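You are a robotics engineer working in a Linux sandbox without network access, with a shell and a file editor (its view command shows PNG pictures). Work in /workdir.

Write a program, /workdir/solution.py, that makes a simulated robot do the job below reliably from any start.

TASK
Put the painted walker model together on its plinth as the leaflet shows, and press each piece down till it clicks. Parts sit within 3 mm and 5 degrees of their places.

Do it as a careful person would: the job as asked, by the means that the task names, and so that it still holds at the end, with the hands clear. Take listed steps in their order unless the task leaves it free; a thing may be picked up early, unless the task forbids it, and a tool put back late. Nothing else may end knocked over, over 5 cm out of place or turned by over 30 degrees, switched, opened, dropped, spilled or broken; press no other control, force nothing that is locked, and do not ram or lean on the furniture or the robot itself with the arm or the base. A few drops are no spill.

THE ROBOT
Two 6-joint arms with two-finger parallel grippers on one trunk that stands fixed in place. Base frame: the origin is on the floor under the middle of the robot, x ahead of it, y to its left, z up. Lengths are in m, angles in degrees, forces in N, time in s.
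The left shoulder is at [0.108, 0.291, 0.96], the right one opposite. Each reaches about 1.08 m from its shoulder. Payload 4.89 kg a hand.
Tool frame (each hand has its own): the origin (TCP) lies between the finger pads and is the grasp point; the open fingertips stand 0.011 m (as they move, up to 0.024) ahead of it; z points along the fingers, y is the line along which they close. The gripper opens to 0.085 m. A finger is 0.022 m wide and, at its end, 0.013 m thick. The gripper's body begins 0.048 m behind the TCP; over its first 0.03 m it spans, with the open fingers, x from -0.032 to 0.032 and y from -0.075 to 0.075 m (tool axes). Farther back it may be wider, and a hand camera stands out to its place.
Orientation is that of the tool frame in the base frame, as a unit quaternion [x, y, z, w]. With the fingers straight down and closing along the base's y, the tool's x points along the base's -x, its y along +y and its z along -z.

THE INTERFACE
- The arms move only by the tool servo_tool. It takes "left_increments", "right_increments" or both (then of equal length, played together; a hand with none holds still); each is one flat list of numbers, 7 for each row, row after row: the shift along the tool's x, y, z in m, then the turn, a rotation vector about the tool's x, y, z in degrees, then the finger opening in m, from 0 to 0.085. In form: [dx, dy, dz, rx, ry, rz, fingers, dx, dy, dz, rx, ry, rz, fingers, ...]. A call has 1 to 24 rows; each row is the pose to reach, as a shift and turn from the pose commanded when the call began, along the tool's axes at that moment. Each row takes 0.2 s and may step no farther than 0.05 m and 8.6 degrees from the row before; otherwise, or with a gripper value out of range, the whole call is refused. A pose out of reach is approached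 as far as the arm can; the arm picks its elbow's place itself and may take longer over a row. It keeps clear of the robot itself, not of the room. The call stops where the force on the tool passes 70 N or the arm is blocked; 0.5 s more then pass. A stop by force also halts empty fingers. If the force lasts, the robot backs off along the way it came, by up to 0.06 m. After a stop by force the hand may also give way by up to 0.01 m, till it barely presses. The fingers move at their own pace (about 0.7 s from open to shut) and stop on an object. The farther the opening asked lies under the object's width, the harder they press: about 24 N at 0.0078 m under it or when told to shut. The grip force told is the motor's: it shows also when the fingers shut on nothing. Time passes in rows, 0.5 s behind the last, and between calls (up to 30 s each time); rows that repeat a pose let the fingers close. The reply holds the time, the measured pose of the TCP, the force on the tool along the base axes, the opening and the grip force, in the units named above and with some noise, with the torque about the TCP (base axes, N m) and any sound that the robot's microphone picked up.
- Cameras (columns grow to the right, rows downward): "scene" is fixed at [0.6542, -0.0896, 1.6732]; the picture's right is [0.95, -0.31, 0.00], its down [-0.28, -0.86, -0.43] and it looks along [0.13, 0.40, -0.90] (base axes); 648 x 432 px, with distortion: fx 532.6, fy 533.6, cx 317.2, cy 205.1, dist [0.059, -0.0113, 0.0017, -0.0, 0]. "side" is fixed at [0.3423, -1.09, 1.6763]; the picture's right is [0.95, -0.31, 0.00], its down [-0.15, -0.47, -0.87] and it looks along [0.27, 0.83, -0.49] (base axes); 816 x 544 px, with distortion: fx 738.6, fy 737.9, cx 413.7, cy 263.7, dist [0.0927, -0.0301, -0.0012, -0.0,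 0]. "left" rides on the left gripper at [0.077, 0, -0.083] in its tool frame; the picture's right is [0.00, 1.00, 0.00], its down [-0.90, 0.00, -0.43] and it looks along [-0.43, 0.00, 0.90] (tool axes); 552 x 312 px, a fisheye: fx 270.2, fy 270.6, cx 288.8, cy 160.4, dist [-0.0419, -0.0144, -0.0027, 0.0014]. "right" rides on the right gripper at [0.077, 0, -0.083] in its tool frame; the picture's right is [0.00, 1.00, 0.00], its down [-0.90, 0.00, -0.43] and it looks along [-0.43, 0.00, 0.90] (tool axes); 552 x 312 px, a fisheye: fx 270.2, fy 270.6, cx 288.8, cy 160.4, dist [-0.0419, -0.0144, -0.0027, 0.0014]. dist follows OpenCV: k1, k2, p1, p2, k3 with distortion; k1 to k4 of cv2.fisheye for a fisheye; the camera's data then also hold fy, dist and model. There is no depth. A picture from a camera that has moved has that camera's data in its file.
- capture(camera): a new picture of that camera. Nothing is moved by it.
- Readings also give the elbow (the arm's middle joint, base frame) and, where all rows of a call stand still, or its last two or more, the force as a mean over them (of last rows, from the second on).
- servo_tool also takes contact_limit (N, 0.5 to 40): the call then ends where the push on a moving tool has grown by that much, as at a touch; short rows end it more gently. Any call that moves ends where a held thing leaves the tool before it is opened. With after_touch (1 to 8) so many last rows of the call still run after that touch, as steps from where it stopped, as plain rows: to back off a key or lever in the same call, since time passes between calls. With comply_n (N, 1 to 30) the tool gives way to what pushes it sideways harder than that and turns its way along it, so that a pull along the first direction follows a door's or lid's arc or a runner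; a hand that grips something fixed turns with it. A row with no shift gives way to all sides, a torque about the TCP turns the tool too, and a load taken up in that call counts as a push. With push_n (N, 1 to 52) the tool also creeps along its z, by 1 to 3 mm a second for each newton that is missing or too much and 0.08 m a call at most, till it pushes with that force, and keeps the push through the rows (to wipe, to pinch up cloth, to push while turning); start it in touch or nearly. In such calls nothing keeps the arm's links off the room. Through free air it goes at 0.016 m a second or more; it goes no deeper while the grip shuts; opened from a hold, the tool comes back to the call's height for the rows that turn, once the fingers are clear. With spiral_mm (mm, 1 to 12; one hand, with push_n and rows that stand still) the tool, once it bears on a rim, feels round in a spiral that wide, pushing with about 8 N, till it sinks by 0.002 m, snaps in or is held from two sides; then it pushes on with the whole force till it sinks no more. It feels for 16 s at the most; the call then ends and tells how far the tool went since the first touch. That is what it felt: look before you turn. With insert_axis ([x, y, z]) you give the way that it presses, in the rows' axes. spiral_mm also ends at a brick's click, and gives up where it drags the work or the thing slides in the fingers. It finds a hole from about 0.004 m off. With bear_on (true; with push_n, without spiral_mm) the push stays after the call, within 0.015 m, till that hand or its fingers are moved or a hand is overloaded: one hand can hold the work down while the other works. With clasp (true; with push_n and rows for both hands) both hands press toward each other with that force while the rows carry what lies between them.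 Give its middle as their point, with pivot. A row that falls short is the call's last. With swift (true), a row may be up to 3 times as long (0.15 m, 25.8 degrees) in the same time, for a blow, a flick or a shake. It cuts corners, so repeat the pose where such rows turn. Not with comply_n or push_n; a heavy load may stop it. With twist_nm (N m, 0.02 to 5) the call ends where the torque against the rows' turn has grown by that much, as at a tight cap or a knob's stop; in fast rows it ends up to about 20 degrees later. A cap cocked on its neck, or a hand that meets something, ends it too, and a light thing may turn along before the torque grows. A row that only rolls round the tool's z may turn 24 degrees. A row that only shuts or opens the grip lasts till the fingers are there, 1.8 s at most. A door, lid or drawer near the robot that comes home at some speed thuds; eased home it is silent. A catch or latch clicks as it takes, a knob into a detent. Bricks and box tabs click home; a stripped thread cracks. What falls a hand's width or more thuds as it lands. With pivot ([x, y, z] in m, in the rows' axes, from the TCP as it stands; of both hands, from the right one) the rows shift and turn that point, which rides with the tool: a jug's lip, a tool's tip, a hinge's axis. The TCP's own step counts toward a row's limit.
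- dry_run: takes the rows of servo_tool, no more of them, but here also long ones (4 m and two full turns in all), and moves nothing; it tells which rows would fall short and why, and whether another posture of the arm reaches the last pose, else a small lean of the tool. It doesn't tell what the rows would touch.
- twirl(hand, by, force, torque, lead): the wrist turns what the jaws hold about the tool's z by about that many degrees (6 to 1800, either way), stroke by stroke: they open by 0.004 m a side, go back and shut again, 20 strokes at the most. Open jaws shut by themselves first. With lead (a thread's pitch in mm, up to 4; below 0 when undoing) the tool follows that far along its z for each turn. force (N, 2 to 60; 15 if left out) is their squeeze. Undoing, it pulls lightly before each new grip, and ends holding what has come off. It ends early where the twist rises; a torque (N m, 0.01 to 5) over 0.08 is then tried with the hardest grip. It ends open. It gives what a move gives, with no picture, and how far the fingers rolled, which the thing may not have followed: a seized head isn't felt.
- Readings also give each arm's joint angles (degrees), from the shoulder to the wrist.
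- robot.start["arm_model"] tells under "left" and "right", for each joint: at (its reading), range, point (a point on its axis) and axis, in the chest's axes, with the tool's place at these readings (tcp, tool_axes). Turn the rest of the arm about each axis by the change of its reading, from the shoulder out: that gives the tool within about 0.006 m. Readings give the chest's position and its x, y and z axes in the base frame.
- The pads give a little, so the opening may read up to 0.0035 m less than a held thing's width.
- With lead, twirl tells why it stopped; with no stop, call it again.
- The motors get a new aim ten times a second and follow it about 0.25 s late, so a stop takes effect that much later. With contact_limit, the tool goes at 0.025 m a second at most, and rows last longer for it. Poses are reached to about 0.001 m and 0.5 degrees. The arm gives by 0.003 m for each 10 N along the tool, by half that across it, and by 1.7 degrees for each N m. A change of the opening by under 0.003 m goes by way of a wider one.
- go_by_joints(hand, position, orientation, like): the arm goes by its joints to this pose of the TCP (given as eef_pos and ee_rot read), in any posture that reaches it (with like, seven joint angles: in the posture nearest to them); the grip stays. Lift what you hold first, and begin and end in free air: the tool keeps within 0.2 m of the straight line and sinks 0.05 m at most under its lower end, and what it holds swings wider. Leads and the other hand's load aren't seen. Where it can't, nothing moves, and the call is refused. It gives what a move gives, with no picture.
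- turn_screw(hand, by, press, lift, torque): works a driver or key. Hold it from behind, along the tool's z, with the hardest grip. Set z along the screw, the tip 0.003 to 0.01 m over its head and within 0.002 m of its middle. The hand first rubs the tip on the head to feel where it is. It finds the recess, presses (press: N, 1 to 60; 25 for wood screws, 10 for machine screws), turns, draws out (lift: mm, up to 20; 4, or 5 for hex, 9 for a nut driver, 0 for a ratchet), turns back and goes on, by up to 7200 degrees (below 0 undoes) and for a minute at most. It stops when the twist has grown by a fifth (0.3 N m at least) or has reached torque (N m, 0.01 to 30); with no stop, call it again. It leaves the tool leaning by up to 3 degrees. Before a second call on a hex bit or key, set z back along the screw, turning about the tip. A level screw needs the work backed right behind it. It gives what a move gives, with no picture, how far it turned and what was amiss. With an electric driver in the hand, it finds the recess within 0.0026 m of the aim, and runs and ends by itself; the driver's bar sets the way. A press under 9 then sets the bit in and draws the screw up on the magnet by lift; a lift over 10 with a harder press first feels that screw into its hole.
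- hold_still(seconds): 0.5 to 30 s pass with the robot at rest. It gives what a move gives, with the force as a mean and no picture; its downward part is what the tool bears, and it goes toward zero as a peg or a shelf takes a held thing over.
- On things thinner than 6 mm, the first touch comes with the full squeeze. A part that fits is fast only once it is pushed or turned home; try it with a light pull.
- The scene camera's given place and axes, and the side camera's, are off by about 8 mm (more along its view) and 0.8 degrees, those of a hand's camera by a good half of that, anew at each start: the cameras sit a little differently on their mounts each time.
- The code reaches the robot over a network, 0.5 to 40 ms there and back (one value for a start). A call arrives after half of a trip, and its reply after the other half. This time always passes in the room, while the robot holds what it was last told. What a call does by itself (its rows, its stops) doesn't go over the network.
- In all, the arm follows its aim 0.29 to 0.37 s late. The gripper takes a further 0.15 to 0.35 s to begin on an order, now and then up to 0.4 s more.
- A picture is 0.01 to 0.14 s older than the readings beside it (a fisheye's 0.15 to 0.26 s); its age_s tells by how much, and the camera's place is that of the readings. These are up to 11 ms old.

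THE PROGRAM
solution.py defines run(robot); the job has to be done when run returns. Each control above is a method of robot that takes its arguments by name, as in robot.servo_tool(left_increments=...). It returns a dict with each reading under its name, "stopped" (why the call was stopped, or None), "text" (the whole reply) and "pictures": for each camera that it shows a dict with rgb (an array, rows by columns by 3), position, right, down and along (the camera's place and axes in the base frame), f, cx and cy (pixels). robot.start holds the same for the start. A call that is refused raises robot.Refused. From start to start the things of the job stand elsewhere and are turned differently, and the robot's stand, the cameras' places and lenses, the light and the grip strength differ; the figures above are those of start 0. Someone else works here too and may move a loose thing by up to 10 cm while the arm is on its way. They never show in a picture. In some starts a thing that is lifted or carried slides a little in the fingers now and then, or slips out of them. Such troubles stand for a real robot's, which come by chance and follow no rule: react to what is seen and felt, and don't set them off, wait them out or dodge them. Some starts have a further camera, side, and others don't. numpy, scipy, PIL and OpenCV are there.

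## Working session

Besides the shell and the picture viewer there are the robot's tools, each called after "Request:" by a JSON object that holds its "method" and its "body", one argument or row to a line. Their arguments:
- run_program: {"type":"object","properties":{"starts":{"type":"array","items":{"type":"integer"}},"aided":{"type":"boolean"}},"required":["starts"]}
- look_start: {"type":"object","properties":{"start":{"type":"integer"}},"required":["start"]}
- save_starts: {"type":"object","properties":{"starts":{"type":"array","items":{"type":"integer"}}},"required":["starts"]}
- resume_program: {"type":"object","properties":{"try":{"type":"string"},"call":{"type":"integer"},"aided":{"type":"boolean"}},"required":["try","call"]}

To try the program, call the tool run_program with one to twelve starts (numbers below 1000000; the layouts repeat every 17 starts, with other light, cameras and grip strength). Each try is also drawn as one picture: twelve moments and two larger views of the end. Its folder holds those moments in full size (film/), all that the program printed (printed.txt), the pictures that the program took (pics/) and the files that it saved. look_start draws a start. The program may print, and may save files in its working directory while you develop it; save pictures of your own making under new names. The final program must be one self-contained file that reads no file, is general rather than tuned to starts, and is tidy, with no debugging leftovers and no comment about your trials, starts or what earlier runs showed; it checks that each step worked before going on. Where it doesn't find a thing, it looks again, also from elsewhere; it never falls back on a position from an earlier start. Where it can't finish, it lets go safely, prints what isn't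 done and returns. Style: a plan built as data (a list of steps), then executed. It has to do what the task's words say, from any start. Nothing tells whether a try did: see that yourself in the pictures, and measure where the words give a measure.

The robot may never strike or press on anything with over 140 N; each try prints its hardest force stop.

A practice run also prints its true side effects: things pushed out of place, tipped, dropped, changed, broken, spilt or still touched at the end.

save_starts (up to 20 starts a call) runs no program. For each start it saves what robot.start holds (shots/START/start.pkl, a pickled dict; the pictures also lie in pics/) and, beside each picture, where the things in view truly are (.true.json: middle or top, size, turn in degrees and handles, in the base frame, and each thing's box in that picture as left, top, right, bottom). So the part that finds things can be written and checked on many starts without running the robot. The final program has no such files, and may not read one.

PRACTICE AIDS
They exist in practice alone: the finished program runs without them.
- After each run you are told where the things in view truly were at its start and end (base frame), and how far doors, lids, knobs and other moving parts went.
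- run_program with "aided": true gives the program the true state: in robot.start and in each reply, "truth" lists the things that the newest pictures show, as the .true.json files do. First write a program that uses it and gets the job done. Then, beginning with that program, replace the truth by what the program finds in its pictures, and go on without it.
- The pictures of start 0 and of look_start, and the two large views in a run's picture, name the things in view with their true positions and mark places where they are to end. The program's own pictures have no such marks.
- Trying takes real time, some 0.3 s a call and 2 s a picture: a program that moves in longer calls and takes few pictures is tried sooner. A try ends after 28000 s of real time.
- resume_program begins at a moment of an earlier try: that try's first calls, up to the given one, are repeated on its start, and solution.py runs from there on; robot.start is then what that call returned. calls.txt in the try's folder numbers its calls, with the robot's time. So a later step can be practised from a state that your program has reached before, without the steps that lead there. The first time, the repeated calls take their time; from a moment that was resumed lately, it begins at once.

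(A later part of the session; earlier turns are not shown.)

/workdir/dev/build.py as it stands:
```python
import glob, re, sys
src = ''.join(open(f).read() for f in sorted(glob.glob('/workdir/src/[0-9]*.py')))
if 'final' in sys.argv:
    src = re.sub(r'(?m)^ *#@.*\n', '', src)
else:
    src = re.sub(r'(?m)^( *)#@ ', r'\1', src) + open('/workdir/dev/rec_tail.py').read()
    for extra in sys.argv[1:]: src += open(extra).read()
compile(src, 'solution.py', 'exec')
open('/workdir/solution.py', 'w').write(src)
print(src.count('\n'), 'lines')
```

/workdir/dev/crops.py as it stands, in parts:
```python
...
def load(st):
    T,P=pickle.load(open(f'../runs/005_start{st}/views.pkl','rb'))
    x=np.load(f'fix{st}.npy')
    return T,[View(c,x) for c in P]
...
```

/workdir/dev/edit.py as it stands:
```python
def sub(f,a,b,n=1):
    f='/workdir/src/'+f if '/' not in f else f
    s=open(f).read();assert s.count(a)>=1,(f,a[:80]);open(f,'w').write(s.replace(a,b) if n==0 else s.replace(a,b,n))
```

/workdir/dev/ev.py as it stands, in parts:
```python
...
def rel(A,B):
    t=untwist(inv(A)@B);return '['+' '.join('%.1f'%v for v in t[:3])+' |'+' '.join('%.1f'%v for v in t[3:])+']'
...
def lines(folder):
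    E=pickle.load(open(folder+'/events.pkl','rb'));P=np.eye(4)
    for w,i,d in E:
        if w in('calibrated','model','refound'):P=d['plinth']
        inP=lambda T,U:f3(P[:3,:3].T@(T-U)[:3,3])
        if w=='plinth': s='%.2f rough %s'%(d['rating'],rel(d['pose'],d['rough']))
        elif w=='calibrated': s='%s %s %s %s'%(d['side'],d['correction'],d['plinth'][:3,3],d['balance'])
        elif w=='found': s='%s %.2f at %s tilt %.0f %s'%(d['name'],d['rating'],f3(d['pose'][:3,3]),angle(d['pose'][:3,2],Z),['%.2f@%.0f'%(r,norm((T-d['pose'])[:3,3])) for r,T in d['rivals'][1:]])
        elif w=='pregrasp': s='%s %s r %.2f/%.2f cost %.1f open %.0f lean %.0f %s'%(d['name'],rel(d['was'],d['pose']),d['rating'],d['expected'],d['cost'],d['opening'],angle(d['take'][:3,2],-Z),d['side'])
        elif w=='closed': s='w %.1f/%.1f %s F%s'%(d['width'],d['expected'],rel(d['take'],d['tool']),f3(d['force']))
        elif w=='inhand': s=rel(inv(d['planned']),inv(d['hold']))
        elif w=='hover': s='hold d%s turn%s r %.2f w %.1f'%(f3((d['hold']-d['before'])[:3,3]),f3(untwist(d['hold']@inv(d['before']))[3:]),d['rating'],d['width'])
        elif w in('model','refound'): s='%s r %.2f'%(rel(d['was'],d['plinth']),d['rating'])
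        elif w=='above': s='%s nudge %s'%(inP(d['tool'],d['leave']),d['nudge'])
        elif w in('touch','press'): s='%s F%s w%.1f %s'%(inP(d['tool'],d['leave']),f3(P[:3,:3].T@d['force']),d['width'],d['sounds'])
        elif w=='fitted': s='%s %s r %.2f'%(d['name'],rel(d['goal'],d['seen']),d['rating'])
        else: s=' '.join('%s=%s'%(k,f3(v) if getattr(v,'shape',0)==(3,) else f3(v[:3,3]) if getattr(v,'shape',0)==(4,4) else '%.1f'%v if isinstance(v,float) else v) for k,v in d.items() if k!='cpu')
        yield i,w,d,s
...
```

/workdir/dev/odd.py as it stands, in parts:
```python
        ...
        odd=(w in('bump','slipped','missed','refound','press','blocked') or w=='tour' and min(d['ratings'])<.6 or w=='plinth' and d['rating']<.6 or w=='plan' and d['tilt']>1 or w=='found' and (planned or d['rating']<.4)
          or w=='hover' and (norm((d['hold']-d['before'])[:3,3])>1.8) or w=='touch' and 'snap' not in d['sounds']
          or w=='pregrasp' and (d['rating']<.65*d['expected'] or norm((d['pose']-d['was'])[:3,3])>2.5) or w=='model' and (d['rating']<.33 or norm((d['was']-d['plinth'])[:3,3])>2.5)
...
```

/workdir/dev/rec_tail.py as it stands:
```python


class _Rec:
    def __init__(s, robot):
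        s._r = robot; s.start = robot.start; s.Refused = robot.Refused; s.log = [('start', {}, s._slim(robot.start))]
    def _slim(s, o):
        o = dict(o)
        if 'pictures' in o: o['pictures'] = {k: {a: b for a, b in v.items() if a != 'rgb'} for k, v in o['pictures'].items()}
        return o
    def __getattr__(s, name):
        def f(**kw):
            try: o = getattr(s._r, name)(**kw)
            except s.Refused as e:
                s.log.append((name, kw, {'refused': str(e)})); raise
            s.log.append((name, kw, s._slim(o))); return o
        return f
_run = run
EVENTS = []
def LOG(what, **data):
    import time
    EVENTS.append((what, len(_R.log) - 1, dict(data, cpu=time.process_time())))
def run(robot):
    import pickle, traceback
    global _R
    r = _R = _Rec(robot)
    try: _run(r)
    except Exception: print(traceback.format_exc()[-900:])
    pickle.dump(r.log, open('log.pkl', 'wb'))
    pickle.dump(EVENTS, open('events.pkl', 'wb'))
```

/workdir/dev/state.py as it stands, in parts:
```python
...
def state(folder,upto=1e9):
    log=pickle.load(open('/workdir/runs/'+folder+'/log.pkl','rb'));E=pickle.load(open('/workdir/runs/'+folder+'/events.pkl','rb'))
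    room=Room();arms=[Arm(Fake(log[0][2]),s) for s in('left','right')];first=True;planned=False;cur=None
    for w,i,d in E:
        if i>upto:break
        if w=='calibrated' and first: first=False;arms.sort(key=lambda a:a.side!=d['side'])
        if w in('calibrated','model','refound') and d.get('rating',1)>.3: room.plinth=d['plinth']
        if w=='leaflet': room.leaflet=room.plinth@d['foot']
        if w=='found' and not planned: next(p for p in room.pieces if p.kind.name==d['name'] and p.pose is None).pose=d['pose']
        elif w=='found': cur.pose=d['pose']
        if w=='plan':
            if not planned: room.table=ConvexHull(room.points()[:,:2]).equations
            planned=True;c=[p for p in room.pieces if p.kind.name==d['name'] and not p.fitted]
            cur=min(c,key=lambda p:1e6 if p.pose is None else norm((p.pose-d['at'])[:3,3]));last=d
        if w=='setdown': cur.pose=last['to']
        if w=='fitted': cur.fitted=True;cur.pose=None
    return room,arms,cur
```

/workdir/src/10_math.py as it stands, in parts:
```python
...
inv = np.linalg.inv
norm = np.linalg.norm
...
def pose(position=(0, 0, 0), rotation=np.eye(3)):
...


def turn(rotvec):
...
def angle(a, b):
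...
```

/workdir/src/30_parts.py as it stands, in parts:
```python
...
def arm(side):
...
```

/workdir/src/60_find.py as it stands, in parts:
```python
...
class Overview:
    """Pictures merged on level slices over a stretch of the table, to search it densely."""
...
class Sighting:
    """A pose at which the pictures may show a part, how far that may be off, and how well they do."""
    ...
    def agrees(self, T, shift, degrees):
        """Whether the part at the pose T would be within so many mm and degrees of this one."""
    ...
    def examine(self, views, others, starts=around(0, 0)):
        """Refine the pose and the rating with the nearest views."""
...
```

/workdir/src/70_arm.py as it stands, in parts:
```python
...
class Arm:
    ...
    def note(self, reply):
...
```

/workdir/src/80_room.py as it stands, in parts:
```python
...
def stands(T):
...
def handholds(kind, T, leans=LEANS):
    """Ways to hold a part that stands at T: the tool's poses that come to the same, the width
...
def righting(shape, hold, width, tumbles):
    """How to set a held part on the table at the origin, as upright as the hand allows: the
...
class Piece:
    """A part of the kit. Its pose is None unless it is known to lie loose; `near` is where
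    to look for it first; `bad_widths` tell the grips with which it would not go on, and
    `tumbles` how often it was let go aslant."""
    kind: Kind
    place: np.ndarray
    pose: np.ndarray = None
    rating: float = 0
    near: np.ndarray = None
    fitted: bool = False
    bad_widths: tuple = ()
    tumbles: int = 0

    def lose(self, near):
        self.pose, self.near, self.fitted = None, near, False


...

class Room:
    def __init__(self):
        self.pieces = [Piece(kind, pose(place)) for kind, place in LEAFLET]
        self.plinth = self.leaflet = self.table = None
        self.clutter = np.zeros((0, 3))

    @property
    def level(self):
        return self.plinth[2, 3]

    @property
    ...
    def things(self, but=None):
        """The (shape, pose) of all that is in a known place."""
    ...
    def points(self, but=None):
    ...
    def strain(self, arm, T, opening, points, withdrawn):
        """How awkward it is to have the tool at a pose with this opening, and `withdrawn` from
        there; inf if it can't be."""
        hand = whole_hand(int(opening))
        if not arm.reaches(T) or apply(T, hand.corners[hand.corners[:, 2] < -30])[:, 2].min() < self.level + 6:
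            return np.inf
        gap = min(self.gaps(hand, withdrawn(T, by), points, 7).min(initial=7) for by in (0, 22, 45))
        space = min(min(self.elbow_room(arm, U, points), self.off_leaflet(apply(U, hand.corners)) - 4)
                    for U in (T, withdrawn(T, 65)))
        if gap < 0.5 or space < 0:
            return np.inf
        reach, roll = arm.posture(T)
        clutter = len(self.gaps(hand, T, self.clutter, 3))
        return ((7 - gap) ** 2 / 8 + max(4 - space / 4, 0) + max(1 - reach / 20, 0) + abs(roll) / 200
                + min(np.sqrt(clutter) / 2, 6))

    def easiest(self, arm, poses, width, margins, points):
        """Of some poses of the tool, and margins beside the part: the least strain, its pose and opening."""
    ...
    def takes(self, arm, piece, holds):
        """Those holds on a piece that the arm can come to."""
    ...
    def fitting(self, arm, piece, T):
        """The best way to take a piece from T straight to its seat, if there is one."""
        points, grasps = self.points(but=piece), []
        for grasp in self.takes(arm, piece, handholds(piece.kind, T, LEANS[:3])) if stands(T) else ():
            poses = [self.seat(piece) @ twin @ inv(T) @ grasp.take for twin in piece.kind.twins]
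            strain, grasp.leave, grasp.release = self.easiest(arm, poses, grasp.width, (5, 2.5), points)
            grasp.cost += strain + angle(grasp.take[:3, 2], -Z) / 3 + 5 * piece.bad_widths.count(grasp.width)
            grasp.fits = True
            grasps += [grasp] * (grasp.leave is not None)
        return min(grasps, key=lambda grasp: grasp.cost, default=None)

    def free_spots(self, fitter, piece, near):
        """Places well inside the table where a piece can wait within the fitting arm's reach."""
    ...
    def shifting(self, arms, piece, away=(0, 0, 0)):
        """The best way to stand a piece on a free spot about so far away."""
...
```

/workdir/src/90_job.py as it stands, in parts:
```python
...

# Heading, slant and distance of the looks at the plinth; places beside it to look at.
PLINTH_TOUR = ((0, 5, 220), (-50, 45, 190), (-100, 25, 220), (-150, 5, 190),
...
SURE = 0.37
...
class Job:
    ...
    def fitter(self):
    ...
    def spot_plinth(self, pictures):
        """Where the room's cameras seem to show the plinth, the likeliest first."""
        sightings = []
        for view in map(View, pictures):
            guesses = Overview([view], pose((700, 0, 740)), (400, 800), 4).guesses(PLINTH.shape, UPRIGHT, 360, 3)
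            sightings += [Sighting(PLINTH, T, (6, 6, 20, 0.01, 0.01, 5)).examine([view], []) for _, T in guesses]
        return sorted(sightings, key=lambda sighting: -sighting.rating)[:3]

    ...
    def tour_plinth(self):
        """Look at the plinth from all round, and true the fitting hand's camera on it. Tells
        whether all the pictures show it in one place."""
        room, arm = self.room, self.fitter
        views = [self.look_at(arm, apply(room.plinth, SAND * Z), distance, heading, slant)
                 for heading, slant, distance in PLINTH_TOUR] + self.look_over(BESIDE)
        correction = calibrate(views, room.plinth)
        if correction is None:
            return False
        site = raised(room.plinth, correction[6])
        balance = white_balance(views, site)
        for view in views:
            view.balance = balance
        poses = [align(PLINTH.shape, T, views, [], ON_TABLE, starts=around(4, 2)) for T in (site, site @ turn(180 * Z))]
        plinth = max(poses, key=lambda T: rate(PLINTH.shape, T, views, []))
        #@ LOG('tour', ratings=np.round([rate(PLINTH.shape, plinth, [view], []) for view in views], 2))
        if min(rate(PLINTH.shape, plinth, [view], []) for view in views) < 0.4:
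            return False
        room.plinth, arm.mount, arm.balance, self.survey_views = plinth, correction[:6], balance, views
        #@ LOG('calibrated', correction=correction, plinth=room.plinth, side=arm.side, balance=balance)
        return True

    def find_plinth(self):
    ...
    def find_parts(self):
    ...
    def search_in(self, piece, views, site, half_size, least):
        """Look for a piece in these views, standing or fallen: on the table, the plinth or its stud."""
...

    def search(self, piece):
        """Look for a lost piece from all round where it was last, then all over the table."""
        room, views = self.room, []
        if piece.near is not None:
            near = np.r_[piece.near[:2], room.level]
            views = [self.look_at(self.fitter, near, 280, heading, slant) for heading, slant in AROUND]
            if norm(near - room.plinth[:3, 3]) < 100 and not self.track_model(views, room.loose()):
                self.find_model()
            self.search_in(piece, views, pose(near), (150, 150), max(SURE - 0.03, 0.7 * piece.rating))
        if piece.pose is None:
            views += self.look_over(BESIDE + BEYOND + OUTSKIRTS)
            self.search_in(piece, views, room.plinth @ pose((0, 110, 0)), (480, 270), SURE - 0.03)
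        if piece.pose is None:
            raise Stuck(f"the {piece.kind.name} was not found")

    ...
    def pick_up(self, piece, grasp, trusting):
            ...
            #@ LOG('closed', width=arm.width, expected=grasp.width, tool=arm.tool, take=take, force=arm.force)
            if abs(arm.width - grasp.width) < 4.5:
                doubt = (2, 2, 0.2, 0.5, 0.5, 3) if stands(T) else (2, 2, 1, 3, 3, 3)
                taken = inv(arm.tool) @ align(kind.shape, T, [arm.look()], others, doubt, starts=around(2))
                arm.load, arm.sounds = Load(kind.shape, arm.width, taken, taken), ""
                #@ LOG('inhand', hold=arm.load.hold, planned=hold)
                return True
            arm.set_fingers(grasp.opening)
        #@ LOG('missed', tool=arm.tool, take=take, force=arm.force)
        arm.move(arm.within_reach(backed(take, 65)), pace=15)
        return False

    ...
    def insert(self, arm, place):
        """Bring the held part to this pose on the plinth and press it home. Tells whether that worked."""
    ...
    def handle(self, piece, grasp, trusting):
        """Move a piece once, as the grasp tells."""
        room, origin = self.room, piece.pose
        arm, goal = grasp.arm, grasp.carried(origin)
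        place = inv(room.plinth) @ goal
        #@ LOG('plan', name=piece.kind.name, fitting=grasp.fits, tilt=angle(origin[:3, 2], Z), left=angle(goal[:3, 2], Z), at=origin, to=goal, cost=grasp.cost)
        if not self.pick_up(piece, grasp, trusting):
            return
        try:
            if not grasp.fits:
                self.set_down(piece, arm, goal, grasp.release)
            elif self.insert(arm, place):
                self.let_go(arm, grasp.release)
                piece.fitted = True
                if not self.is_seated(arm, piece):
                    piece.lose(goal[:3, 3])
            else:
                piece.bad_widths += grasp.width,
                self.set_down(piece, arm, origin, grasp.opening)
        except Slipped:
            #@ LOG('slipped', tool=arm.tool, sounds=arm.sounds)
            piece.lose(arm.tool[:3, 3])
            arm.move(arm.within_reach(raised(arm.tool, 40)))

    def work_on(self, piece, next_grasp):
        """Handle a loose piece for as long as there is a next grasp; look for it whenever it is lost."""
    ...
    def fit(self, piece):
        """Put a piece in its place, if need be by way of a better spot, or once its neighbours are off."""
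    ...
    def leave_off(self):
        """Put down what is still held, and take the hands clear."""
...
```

```bash
cd /workdir/dev; export OMP_NUM_THREADS=1 OPENBLAS_NUM_THREADS=1; ls ../runs/017_start75; timeout 200 python3 odd.py 017 | cut -c1-190; df -h /workdir | tail -1
```

```text
calls.txt
events.pkl
film
film.png
log.pkl
pics
printed.txt
solution.py
== 017_start68 layout 0 fitted 14 calls 319 min model r 0.54 min seat r 0.37 
   124 touch torso (0.2 0.2 0.1) F(2.1 -0.8 3.7) w33.9 
   125 press torso (0.5 0.5 -0.9) F(1.8 -0.6 17.4) w33.9 heard: snap
== 017_start69 layout 1 fitted 14 calls 342 min model r 0.52 min seat r 0.41 
   86 touch hip block (0.5 0.8 -0.6) F(-2.0 1.3 4.1) w60.0 
   87 press hip block (0.5 0.9 -1.7) F(-1.9 -3.0 18.0) w60.0 heard: snap
   107 touch torso (0.0 0.2 -0.4) F(-1.0 2.1 4.0) w33.9 
   108 press torso (-0.1 0.8 -1.4) F(0.1 -3.3 18.5) w33.9 heard: snap
   137 closed cockpit w 0.2/25.0 [0.2 -0.6 0.6 |-0.1 0.3 -0.1] F(-0.1 0.0 -1.0)
   138 missed cockpit tool=(834.6 506.6 768.1) take=(835.0 506.2 768.7) force=(1.4 -0.4 -0.8)
   157 found  cockpit 0.59 at (911.2 520.0 740.9) tilt 0 ['0.59@0', '0.50@0', '0.50@0']
== 017_start70 layout 2 fitted 14 calls 463 min model r 0.55 min seat r 0.42 
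   59 slipped red leg tool=(703.3 336.8 852.6) sounds=
   71 found  red leg 0.60 at (715.7 379.0 753.1) tilt 96 ['0.38@13', '0.32@5', '0.25@17']
   74 pregrasp  radar dish [0.2 -0.6 0.0 |0.0 -0.0 -0.2] r 0.00/0.57 cost 1.4 open 46 lean 0 left
   84 found  radar dish 0.60 at (731.0 421.5 741.0) tilt 0 ['0.45@23', '0.45@24', '0.44@22']
   92 hover radar dish hold d(-0.2 0.1 2.7) turn(-0.0 -0.5 -0.0) r 0.48 w 27.3
   98 plan  name=red leg fitting=False tilt=95.8 left=95.8 at=(715.7 379.0 753.1) to=(686.3 448.5 755.0) cost=1.7
   123 found  red leg 0.62 at (685.6 448.0 753.7) tilt 97 ['0.49@1', '0.43@1', '0.31@14']
   123 plan  name=red leg fitting=False tilt=96.5 left=0.0 at=(685.6 448.0 753.7) to=(704.6 415.2 741.0) cost=6.7
   125 pregrasp  red leg [-0.1 0.3 0.7 |-0.0 0.0 -0.0] r 0.31/0.62 cost 6.7 open 41 lean 35 left
   136 found  red leg 0.61 at (685.8 447.8 753.7) tilt 96 ['0.48@1', '0.44@2', '0.32@11']
   136 plan  name=red leg fitting=False tilt=96.3 left=0.0 at=(685.8 447.8 753.7) to=(704.6 415.2 741.0) cost=6.8
   138 pregrasp  red leg [-0.0 0.5 0.2 |0.3 -0.0 0.0] r 0.29/0.61 cost 6.8 open 41 lean 35 left
   141 closed red leg w 20.1/23.0 [0.1 0.5 -0.2 |-0.3 0.1 0.0] F(0.3 -0.2 0.3)
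   153 pregrasp  red leg [2.7 3.3 0.0 |-0.0 -0.0 -1.3] r 0.42/0.61 cost 0.4 open 36 lean 0 left
   163 found  red leg 0.50 at (703.1 412.9 741.0) tilt 0 ['0.35@0', '0.28@0', '0.27@0']
   222 touch hip block (1.0 0.6 4.4) F(0.6 0.6 0.2) w22.2 
   249 touch torso (0.4 0.1 0.2) F(-2.7 1.1 1.3) w34.1 
   250 press torso (0.3 0.4 -1.3) F(-0.8 -4.5 19.4) w34.1 heard: snap
== 017_start71 layout 3 fitted 14 calls 320 min model r 0.50 min seat r 0.41 
   100 touch hip block (0.2 -0.4 6.1) F(-0.8 -0.5 1.6) w22.0 
   152 hover cockpit hold d(-1.9 0.3 1.0) turn(-0.1 -4.2 0.4) r 0.42 w 25.1
== 017_start72 layout 4 fitted 14 calls 336 min model r 0.55 min seat r 0.39 
== 017_start73 layout 5 fitted 14 calls 343 min model r 0.53 min seat r 0.36 
== 017_start74 layout 6 fitted 14 calls 354 min model r 0.51 min seat r 0.40 
   102 touch yellow leg (0.4 0.1 5.7) F(-1.1 0.6 -0.0) w19.7 
   150 touch torso (0.8 0.3 -0.9) F(0.4 -0.0 3.3) w34.1 
   151 press torso (0.7 0.3 -1.3) F(0.5 -2.8 18.4) w34.1 heard: snap
== 017_start75 layout 7 fitted 14 calls 608 min model r 0.54 min seat r 0.39 
   55 calibrated yellow leg right [-0.94  0.77  2.52 -0.03  0.06 -0.22] [811.95 174.9  740.4 ] [0.9  0.91 0.93]
   236 missed exhaust pipe tool=(854.5 -52.6 801.6) take=(857.8 -53.6 778.4) force=(0.1 0.6 2.1)
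   257 found  exhaust pipe 0.48 at (861.4 -55.3 740.4) tilt 0 ['0.43@36', '0.43@36', '0.42@36']
   284 slipped drill arm tool=(918.4 285.8 950.1) sounds=heard: thud
   296 found  drill arm 0.66 at (892.3 313.2 759.3) tilt 93 ['0.35@12', '0.32@54', '0.27@53']
   296 plan  name=drill arm fitting=False tilt=93.3 left=29.3 at=(892.3 313.2 759.3) to=(852.3 320.7 750.4) cost=24.2
   320 found  drill arm 0.66 at (852.2 303.6 758.0) tilt 87 ['0.34@11', '0.27@52', '0.23@30']
   320 plan  name=drill arm fitting=False tilt=86.6 left=38.6 at=(852.2 303.6 758.0) to=(852.3 320.7 751.3) cost=23.6
   344 found  drill arm 0.68 at (855.9 321.6 758.8) tilt 94 ['0.39@11', '0.27@27', '0.26@52']
   344 plan  name=drill arm fitting=False tilt=93.9 left=13.9 at=(855.9 321.6 758.8) to=(852.3 320.7 771.8) cost=53.4
   370 found  drill arm 0.61 at (858.3 336.0 740.4) tilt 66 ['0.32@23', '0.28@13', '0.26@1']
   370 plan  name=drill arm fitting=False tilt=66.0 left=0.0 at=(858.3 336.0 740.4) to=(897.5 319.9 740.4) cost=3.7
   387 pregrasp  drill arm [-2.5 0.1 0.0 |0.0 0.0 0.9] r 0.66/0.61 cost 5.5 open 38 lean 0 left
   414 hover claw arm hold d(1.7 0.0 2.0) turn(0.1 1.1 -0.4) r 0.54 w 35.0
   429 hover claw arm hold d(1.9 0.3 0.1) turn(-0.4 2.1 -0.2) r 0.39 w 19.7
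   467 slipped yellow dome tool=(843.5 69.3 903.9) sounds=heard: thud
   487 found  yellow dome 0.66 at (853.6 -13.9 755.3) tilt 179 ['0.66@0', '0.66@0', '0.66@0']
   487 plan  name=yellow dome fitting=False tilt=179.0 left=74.0 at=(853.6 -13.9 755.3) to=(843.4 35.1 754.6) cost=49.9
   521 found  yellow dome 0.79 at (857.6 57.9 755.3) tilt 179 ['0.79@0', '0.79@0', '0.79@0']
   521 plan  name=yellow dome fitting=False tilt=178.7 left=77.3 at=(857.6 57.9 755.3) to=(843.4 35.1 754.9) cost=50.5
   530 slipped yellow dome tool=(834.5 26.1 790.8) sounds=
   548 found  yellow dome 0.75 at (822.2 15.1 740.4) tilt 0 ['0.72@6', '0.72@7', '0.72@6']
/dev/vda        252G  2.0G   80G   3% /
```

View /workdir/runs/017_start75/film.png

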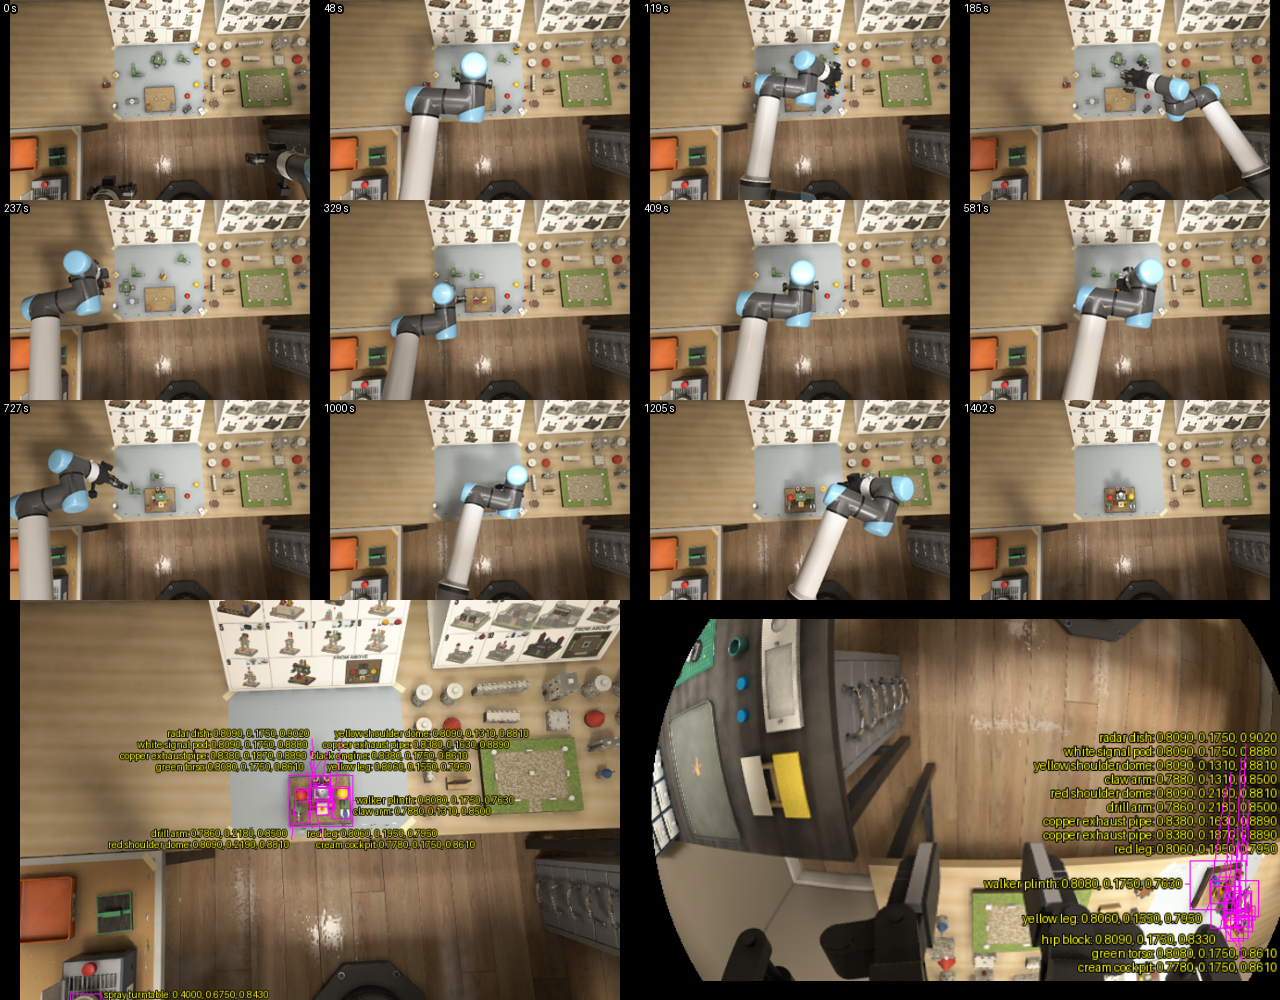

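```bash
cd /workdir/dev; export OMP_NUM_THREADS=1 OPENBLAS_NUM_THREADS=1; sed -n '465,490p' ../runs/017_start75/calls.txt | cut -c1-160; cat > mkresume.py <<'E'
"""mkresume.py RUN CALL [n_pieces]: writes resume_tail.py, which restores the job's knowledge at that call (practice only)"""
from state import *
import base64
folder,upto=sys.argv[1],int(sys.argv[2]);count=int(sys.argv[3]) if len(sys.argv)>3 else 1
room,arms,cur=state(folder,upto)
log=pickle.load(open('/workdir/runs/'+folder+'/log.pkl','rb'));E=pickle.load(open('/workdir/runs/'+folder+'/events.pkl','rb'))
near=[d['tool'][:3,3] for w,i,d in E if w=='slipped' and i<=upto]
rat={d['name']:d['rating'] for w,i,d in E[::-1] if w=='found'}
S=dict(start=log[0][2],plinth=room.plinth,leaflet=room.leaflet,table=room.table,side=arms[0].side,cur=room.pieces.index(cur),count=count,
  near=near[-1] if near else cur.pose[:3,3],pieces=[(p.pose,p.fitted,rat[p.kind.name]) for p in room.pieces],
  cal={d['side']:(d['correction'],d['balance']) for w,i,d in E if w=='calibrated'})
open('resume_tail.py','w').write('''

_S=%r
def _resumed(robot):
    import pickle,base64
    S=pickle.loads(base64.b64decode(_S));robot.start=S['start'];job=Job(robot);globals()['JOB']=job;room=job.room
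    job.arms.sort(key=lambda a:a.side!=S['side']);now=robot.hold_still(seconds=0.5)
    for a in job.arms:
        a.note(now);a.opening=int(min(a.width,85))
        if a.side in S['cal']: a.mount,a.balance=S['cal'][a.side]
    room.plinth,room.leaflet,room.table=S['plinth'],S['leaflet'],S['table']
    for p,(T,f,r) in zip(room.pieces,S['pieces']): p.pose,p.fitted,p.rating=T,f,r
    LOG('calibrated',correction=job.fitter.mount,plinth=room.plinth,side=S['side'],balance=job.fitter.balance)
    room.pieces[S['cur']].lose(S['near'])
    try:
        for p in [p for p in room.pieces if not p.fitted][:S['count']]: job.fit(p)
    except Stuck as e: print(e)
    job.leave_off()
_run=_resumed
'''%base64.b64encode(pickle.dumps(S)).decode())
print(cur.kind.name,[p.kind.name for p in room.pieces if not p.fitted])
E
python3 mkresume.py 017_start75 468; python3 build.py resume_tail.py
```

```text
465 1003.1 s servo_tool
466 1003.2 s capture
467 1006.0 s servo_tool
468 1006.9 s servo_tool
469 1011.0 s servo_tool
470 1011.0 s capture
471 1014.7 s servo_tool
472 1014.7 s capture
473 1017.8 s servo_tool
474 1017.9 s capture
475 1022.8 s servo_tool
476 1022.9 s capture
477 1027.2 s servo_tool
478 1027.2 s capture
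479 1036.2 s servo_tool
480 1039.4 s servo_tool
481 1039.4 s capture
482 1046.8 s servo_tool
483 1049.2 s servo_tool
484 1049.2 s capture
485 1056.7 s servo_tool
486 1059.1 s servo_tool
487 1059.2 s capture
488 1094.2 s servo_tool
489 1095.6 s servo_tool
490 1095.7 s capture
yellow dome ['yellow dome', 'signal pod', 'radar dish']
1842 lines
```

Request:
{"method": "resume_program", "body": {
  "try": "017_start75",
  "call": 468,
  "aided": true
}}

```text
start 75: the program ran to its end; ended at 2386 s after 495 calls; force stops 1, the hardest at 75 N; side effects: wk hips on the floor; cs side0 was pushed out of place; picture: runs/018_start75/film.png
truly, at the start (base frame, m): walker plinth middle [0.812, 0.175, 0.763], turned -90.0 degrees; red leg middle [0.894, 0.434, 0.772], turned -172.0 degrees; yellow leg middle [1.053, -0.021, 0.772], turned -85.0 degrees; hip block middle [0.808, 0.311, 0.752], turned 93.0 degrees; green torso middle [1.007, 0.173, 0.762], turned -18.0 degrees; cream cockpit middle [0.942, 0.384, 0.756], turned -137.0 degrees; black engine middle [0.757, 0.046, 0.756], turned 128.0 degrees; copper exhaust pipe middle [0.794, -0.042, 0.759], turned -102.0 degrees; copper exhaust pipe middle [0.862, -0.055, 0.759], turned 12.0 degrees; drill arm middle [0.948, 0.273, 0.769], turned -3.0 degrees; red shoulder dome middle [0.823, 0.038, 0.748], turned 0.0 degrees; claw arm middle [0.997, 0.046, 0.769], turned -27.0 degrees; yellow shoulder dome middle [0.878, -0.01, 0.748], turned -93.0 degrees; white signal pod middle [0.744, -0.023, 0.751], turned -152.0 degrees; radar dish middle [0.786, 0.39, 0.75], turned -177.0 degrees; round battlement middle [0.778, -0.09, 0.749], turned -90.0 degrees
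truly, at the end (base frame, m): walker plinth middle [0.85, 0.154, 0.763], turned -103.0 degrees; red leg middle [0.852, 0.174, 0.795], turned -104.0 degrees; yellow leg middle [0.84, 0.153, 0.797], turned -76.0 degrees; hip block middle [0.633, 0.164, 0.012], turned 76.0 degrees; green torso middle [0.814, -0.016, 0.763], turned 79.0 degrees; cream cockpit middle [0.947, 0.387, 0.756], turned -137.0 degrees; black engine middle [0.764, 0.037, 0.756], turned 127.0 degrees; copper exhaust pipe middle [0.783, -0.044, 0.759], turned -101.0 degrees; copper exhaust pipe middle [1.072, 0.028, 0.747], turned 16.0 degrees; drill arm middle [0.948, 0.273, 0.769], turned -3.0 degrees; red shoulder dome middle [0.849, -0.061, 0.748], turned 22.0 degrees; claw arm middle [0.922, 0.181, 0.769], turned -7.0 degrees; yellow shoulder dome middle [0.916, 0.11, 0.748], turned 108.0 degrees; white signal pod middle [0.744, -0.023, 0.751], turned -152.0 degrees; radar dish middle [0.786, 0.39, 0.75], turned -177.0 degrees; spray turntable middle [0.4, 0.675, 0.843], turned 0.0 degrees
the yellow dome could not be put in its place
```

View /workdir/runs/018_start75/film.png

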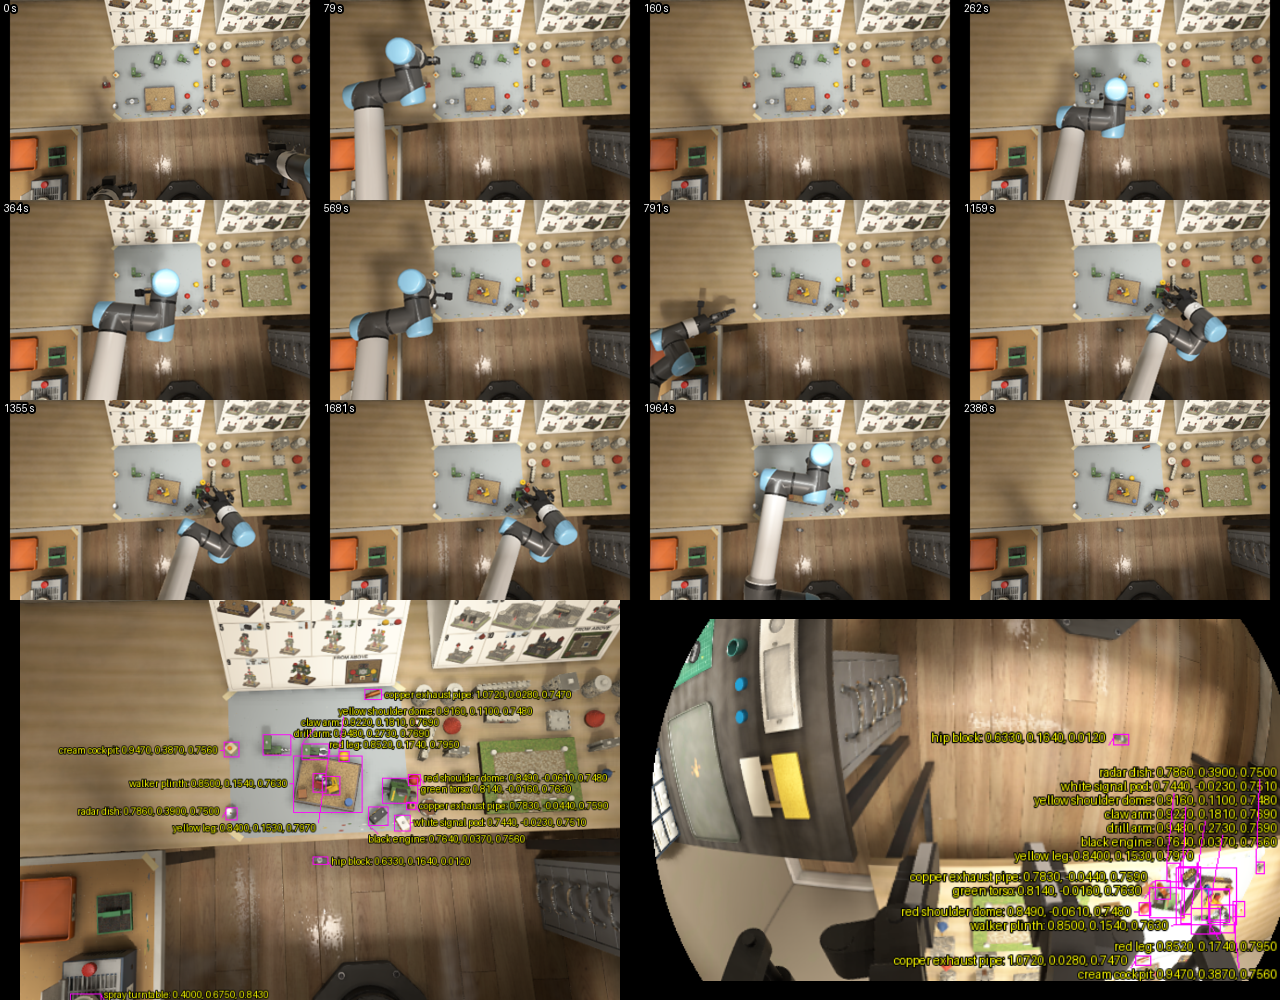

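```bash
cd /workdir/dev; export OMP_NUM_THREADS=1 OPENBLAS_NUM_THREADS=1; head -5 ../runs/018_start75/calls.txt; sed -n '50,60p;466,474p' ../runs/018_start75/calls.txt; sed -n '50,60p' ../runs/017_start75/calls.txt; python3 ev.py 018_start75 | cut -c1-150 | head -20
```

```text
1 6.1 s servo_tool
2 10.2 s servo_tool
3 10.2 s capture
4 16.0 s servo_tool
5 16.0 s capture
50 151.4 s capture
51 158.9 s servo_tool
52 160.0 s servo_tool
53 165.1 s servo_tool
54 166.3 s servo_tool
55 166.4 s capture
56 172.9 s servo_tool
57 172.9 s capture
58 176.5 s servo_tool
59 177.5 s servo_tool
60 179.6 s servo_tool
466 957.6 s capture
467 961.5 s servo_tool
468 962.3 s servo_tool
469 963.3 s hold_still
470 969.1 s servo_tool
471 974.2 s servo_tool
472 976.0 s servo_tool
473 976.0 s capture
474 979.8 s servo_tool
50 151.7 s capture
51 159.3 s servo_tool
52 160.3 s servo_tool
53 165.5 s servo_tool
54 166.7 s servo_tool
55 166.8 s capture
56 173.3 s servo_tool
57 173.3 s capture
58 177.1 s servo_tool
59 178.1 s servo_tool
60 180.1 s servo_tool
1 calibrated left [ 0.85 -0.25 -0.75  0.1   0.23  0.16 -0.72] [808.78 175.23 740.42] [0.95 0.94 0.94]
16 looked n=1
18 looked n=1
20 looked n=1
20 found yellow dome 0.74 at (903.5 -20.7 740.4) tilt 0 ['0.68@6', '0.68@5', '0.68@6']
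20 plan name=yellow dome fitting=True tilt=0.0 left=0.1 at=(903.5 -20.7 740.4) to=(808.9 131.2 872.9) cost=6.9
22 pregrasp yellow dome [-0.1 -0.1 0.0 |0.0 -0.0 0.3] r 0.54/0.74 cost 6.9 open 46 lean 12 left
24 closed w 27.6/27.5 [0.6 -0.3 -0.3 |-0.1 0.1 -0.0] F(-0.1 0.1 0.6)
25 inhand [0.6 -0.1 -0.3 |-0.1 0.1 0.3]
26 slipped tool=(898.2 -18.3 888.7) sounds=
41 looked n=1
43 looked n=1
45 looked n=1
45 found yellow dome 0.68 at (883.1 -37.1 755.5) tilt 168 ['0.68@0', '0.68@0', '0.68@0']
45 plan name=yellow dome fitting=False tilt=168.3 left=61.6 at=(883.1 -37.1 755.5) to=(828.4 5.2 752.5) cost=36.7
47 pregrasp yellow dome [-0.1 4.2 0.6 |0.3 -0.2 1.8] r 0.15/0.68 cost 36.7 open 46 lean 43 left
61 looked n=1
63 looked n=1
65 looked n=1
65 found yellow dome 0.60 at (884.8 -40.3 755.5) tilt 168 ['0.59@0', '0.59@0', '0.59@0']
```

```bash
cd /workdir/dev; export OMP_NUM_THREADS=1 OPENBLAS_NUM_THREADS=1; python3 ev.py 018_start75 found,plan,missed,slipped,closed,bump | cut -c1-125 | sed 's/yellow dome//;s/name= //' | sed -n '5,70p'
```

```text
45 found  0.68 at (883.1 -37.1 755.5) tilt 168 ['0.68@0', '0.68@0', '0.68@0']
45 plan fitting=False tilt=168.3 left=61.6 at=(883.1 -37.1 755.5) to=(828.4 5.2 752.5) cost=36.7
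65 found  0.60 at (884.8 -40.3 755.5) tilt 168 ['0.59@0', '0.59@0', '0.59@0']
65 plan fitting=False tilt=167.9 left=62.0 at=(884.8 -40.3 755.5) to=(828.4 5.2 752.6) cost=37.0
85 found  0.59 at (885.3 -40.6 755.3) tilt 168 ['0.59@0', '0.59@0', '0.59@0']
85 plan fitting=False tilt=167.8 left=62.1 at=(885.3 -40.6 755.3) to=(828.4 5.2 752.6) cost=37.2
88 missed tool=(842.3 -62.4 805.6) take=(871.9 -47.1 767.9) force=(-0.1 0.3 1.9)
107 found  0.57 at (885.3 -40.5 755.5) tilt 168 ['0.57@0', '0.57@0', '0.57@0']
107 plan fitting=False tilt=168.0 left=62.4 at=(885.3 -40.5 755.5) to=(828.4 5.2 752.5) cost=37.3
110 missed tool=(845.9 -59.7 804.4) take=(871.7 -46.4 768.2) force=(0.2 -0.3 0.4)
129 found  0.60 at (885.6 -40.4 755.5) tilt 168 ['0.60@0', '0.60@0', '0.60@0']
129 plan fitting=False tilt=168.1 left=61.6 at=(885.6 -40.4 755.5) to=(828.4 5.2 752.6) cost=36.6
132 missed tool=(842.2 -50.4 802.8) take=(872.4 -43.5 767.2) force=(0.6 0.0 0.2)
151 found  0.60 at (885.5 -40.5 755.6) tilt 168 ['0.60@0', '0.60@0', '0.60@0']
151 plan fitting=False tilt=167.7 left=61.1 at=(885.5 -40.5 755.6) to=(828.4 5.2 752.3) cost=36.9
154 missed tool=(836.8 -51.3 807.4) take=(872.1 -43.1 767.3) force=(-0.4 0.6 0.1)
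173 found  0.61 at (886.3 -40.6 755.1) tilt 168 ['0.61@0', '0.61@0', '0.61@0']
173 plan fitting=False tilt=168.3 left=61.9 at=(886.3 -40.6 755.1) to=(828.4 5.2 752.6) cost=36.8
193 found  0.59 at (886.3 -40.6 755.5) tilt 169 ['0.59@0', '0.59@0', '0.59@0']
193 plan fitting=False tilt=168.5 left=62.6 at=(886.3 -40.6 755.5) to=(828.4 5.2 752.5) cost=37.3
196 missed tool=(846.9 -56.1 798.1) take=(872.5 -45.9 767.8) force=(0.3 -0.3 -0.5)
215 found  0.55 at (886.0 -40.6 755.9) tilt 168 ['0.55@0', '0.54@0', '0.54@0']
215 plan fitting=False tilt=167.9 left=61.3 at=(886.0 -40.6 755.9) to=(828.4 5.2 752.5) cost=37.1
218 missed tool=(853.6 -45.8 787.3) take=(871.0 -43.0 767.4) force=(0.6 -0.4 -0.2)
237 found  0.61 at (886.5 -40.7 755.3) tilt 168 ['0.61@0', '0.61@0', '0.61@0']
237 plan fitting=False tilt=167.6 left=61.2 at=(886.5 -40.7 755.3) to=(828.4 5.2 752.5) cost=36.5
240 missed tool=(860.2 -48.6 784.4) take=(874.3 -43.5 767.2) force=(0.4 0.0 -0.9)
259 found  0.64 at (886.4 -40.4 755.9) tilt 167 ['0.64@0', '0.64@0', '0.64@0']
259 plan fitting=False tilt=166.9 left=60.9 at=(886.4 -40.4 755.9) to=(828.4 5.2 752.5) cost=36.4
263 closed w 28.0/27.5 [-0.6 0.8 -0.3 |-0.3 0.3 -0.3] F(-0.7 0.4 0.1)
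290 found  0.66 at (915.8 110.0 740.4) tilt 0 ['0.66@7', '0.65@6', '0.64@5']
290 plan fitting=True tilt=0.0 left=0.1 at=(915.8 110.0 740.4) to=(808.9 131.2 872.9) cost=2.0
293 missed tool=(916.8 110.3 783.6) take=(915.8 109.8 765.3) force=(-0.1 0.3 1.2)
315 found  0.66 at (915.7 110.0 740.4) tilt 0 ['0.65@9', '0.64@7', '0.64@11']
315 plan fitting=True tilt=0.0 left=0.1 at=(915.7 110.0 740.4) to=(808.9 131.2 872.9) cost=2.1
318 missed tool=(915.3 109.2 783.4) take=(915.8 109.7 765.3) force=(0.3 1.0 0.9)
340 found  0.66 at (916.0 110.0 740.4) tilt 0 ['0.65@12', '0.64@13', '0.63@13']
340 plan fitting=True tilt=0.0 left=0.1 at=(916.0 110.0 740.4) to=(808.9 131.2 872.9) cost=2.1
343 missed tool=(916.3 108.5 783.4) take=(915.7 109.6 765.3) force=(0.2 0.2 1.7)
365 found  0.65 at (915.9 110.1 740.4) tilt 0 ['0.64@9', '0.64@7', '0.63@6']
365 plan fitting=True tilt=0.0 left=0.1 at=(915.9 110.1 740.4) to=(808.9 131.2 872.9) cost=2.1
368 missed tool=(915.9 109.2 783.5) take=(915.8 109.6 765.3) force=(-0.2 0.6 0.9)
390 found  0.66 at (915.8 110.1 740.4) tilt 0 ['0.65@8', '0.63@14', '0.63@6']
390 plan fitting=True tilt=0.0 left=0.1 at=(915.8 110.1 740.4) to=(808.9 131.2 872.9) cost=2.1
393 missed tool=(915.6 109.3 783.6) take=(915.6 109.8 765.3) force=(0.3 -0.6 0.5)
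415 found  0.65 at (915.9 109.8 740.4) tilt 0 ['0.63@11', '0.62@6', '0.62@13']
415 plan fitting=True tilt=0.0 left=0.1 at=(915.9 109.8 740.4) to=(808.9 131.2 872.9) cost=2.1
418 missed tool=(915.5 109.7 783.5) take=(915.8 110.0 765.3) force=(0.4 -0.2 0.3)
440 found  0.67 at (915.8 109.9 740.4) tilt 0 ['0.66@7', '0.65@9', '0.64@11']
440 plan fitting=True tilt=0.0 left=0.1 at=(915.8 109.9 740.4) to=(808.9 131.2 872.9) cost=2.1
443 missed tool=(915.2 108.9 783.4) take=(915.8 109.7 765.3) force=(-0.3 0.2 1.2)
465 found  0.68 at (916.0 109.9 740.4) tilt 0 ['0.65@8', '0.64@6', '0.64@6']
465 plan fitting=True tilt=0.0 left=0.1 at=(916.0 109.9 740.4) to=(808.9 131.2 872.9) cost=2.1
468 missed tool=(915.7 110.3 783.4) take=(915.8 109.9 765.3) force=(-0.5 0.3 0.5)
490 found  0.68 at (915.9 109.9 740.4) tilt 0 ['0.64@12', '0.64@6', '0.63@13']
490 plan fitting=True tilt=0.0 left=0.1 at=(915.9 109.9 740.4) to=(808.9 131.2 872.9) cost=2.1
493 missed tool=(915.6 109.5 783.6) take=(916.0 110.0 765.3) force=(-0.5 0.7 0.5)
```

```bash
cd /workdir/dev; export OMP_NUM_THREADS=1 OPENBLAS_NUM_THREADS=1; cp -r ../src src_017; cat > /tmp/e.py <<'E'
import sys; sys.path.insert(0,'/workdir/dev')
from edit import sub
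# remember the tool poses that did not work
sub('80_room.py','''`bad_widths` tell the grips with which it would not go on, and
    `tumbles` how often it was let go aslant."""''','''`tumbles` tells how often it was let go aslant."""''')
sub('80_room.py','    bad_widths: tuple = ()\n','')
sub('80_room.py',' + 5 * piece.bad_widths.count(grasp.width)','')
sub('80_room.py','''class Room:
    def __init__(self):
''','''def much_alike(T, U):
    """Whether two poses of the tool put the fingers in much the same place."""
    between = inv(T) @ U
    return norm(between[:3, 3]) < 15 and angle(between[:3, 2], Z) < 15 and abs(between[1, 1]) > 0.87


class Room:
    """Where things are. `clutter` holds points on things that are not of the kit, and `setbacks`
    the poses of the tool at which a part could not be taken or fitted."""

    def __init__(self):
''')
sub('80_room.py','''        self.clutter = np.zeros((0, 3))
''','''        self.clutter, self.setbacks = np.zeros((0, 3)), []
''')
sub('80_room.py','''                + min(np.sqrt(clutter) / 2, 6))''','''                + min(np.sqrt(clutter) / 2, 6) + 5 * sum(much_alike(T, U) for U in self.setbacks))''')
sub('90_job.py','''                piece.bad_widths += grasp.width,
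''','''                room.setbacks.append(grasp.leave)
''')
sub('90_job.py','''        #@ LOG('missed', tool=arm.tool, take=take, force=arm.force)
''','''        #@ LOG('missed', tool=arm.tool, take=take, force=arm.force)
        self.room.setbacks.append(take)
''')
# neighbours
sub('90_job.py','''    def search(self, piece):
        """Look for a lost piece from all round where it was last, then all over the table."""
''','''    def strays(self, views, near):
        """The loose pieces round a place that the views no longer show where they were."""
        for piece in self.room.pieces:
            if piece.pose is not None and norm(piece.pose[:3, 3] - near) < 150:
                seen = Sighting(piece.kind, piece.pose).examine(views, self.room.things(but=piece))
                #@ LOG('neighbour', name=piece.kind.name, was=piece.pose, pose=seen.pose, rating=seen.rating, expected=piece.rating)
                if seen.rating < 0.6 * piece.rating or not seen.agrees(piece.pose, 3, 8):
                    piece.lose(piece.pose[:3, 3])
                    yield piece

    def search(self, piece):
        """Look for a lost piece from all round where it was last, then all over the table. Its
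        neighbours may have been knocked or moved too."""
''')
sub('90_job.py','''            self.search_in(piece, views, pose(near), (150, 150), max(SURE - 0.03, 0.7 * piece.rating))
''','''            for lost in [piece, *self.strays(views, near)]:
                site = pose((*lost.near[:2], room.level))
                self.search_in(lost, views, site, (150, 150), max(SURE - 0.03, 0.7 * lost.rating))
''')
sub('90_job.py','''Overview([view], pose((700, 0, 740)), (400, 800), 4)''','''Overview([view], *WORKSPACE, 4)''')
sub('90_job.py','''# Heading, slant and distance of the looks''','''# The middle and half size of the stretch that the arms reach, at about the height of a table.
WORKSPACE = pose((700, 0, 740)), (400, 800)

# Heading, slant and distance of the looks''')
sub('/workdir/dev/ev.py',"        elif w=='closed'","        elif w=='neighbour': s='%s %s r %.2f/%.2f'%(d['name'],rel(d['was'],d['pose']),d['rating'],d['expected'])\n        elif w=='closed'")
sub('/workdir/dev/odd.py',"or w=='hover' and","or w=='neighbour' and (d['rating']<.7*d['expected'] or norm((d['pose']-d['was'])[:3,3])>2.5) or w=='hover' and")
E
python3 /tmp/e.py; cat > dome_tail.py <<'E'


def _domes(robot):
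    job = Job(robot); globals()['JOB'] = job; room = job.room
    job.find_plinth(); job.find_parts(); arm = job.fitter
    domes = [p for p in room.pieces if 'dome' in p.kind.name]
    for n in range(4):
        p = domes[n % 2]
        if p.pose is None: job.search(p)
        best = []
        for g in room.takes(arm, p, handholds(p.kind, p.pose, (43, -43))):
            hold = inv(g.take) @ p.pose
            tool, _ = righting(p.kind.shape, hold @ pose(8 * Z) @ turn(180 * X) @ pose(-8 * Z), g.width, 0)
            best.append((g, tool, hold))
        done = False
        for g, tool, hold in sorted(best, key=lambda b: b[0].cost):
            for spot in room.free_spots(arm, p, p.pose[:3, 3]):
                _, leave, release = room.easiest(arm, [pose(spot + 3 * Z) @ turn(y * Z) @ tool for y in range(0, 360, 30)], g.width, (8, 4), room.points(but=p))
                if leave is not None:
                    g.leave, g.release = leave, release; job.handle(p, g, True); done = True; break
            if done: break
        p.tumbles = 0
        LOG('flipped', done=done)
        for _ in range(2):
            job.work_on(p, lambda q: not stands(q.pose) and room.shifting(job.arms, q))
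    job.leave_off()
_run = _domes
E
python3 build.py dome_tail.py
```

```text
1874 lines
```

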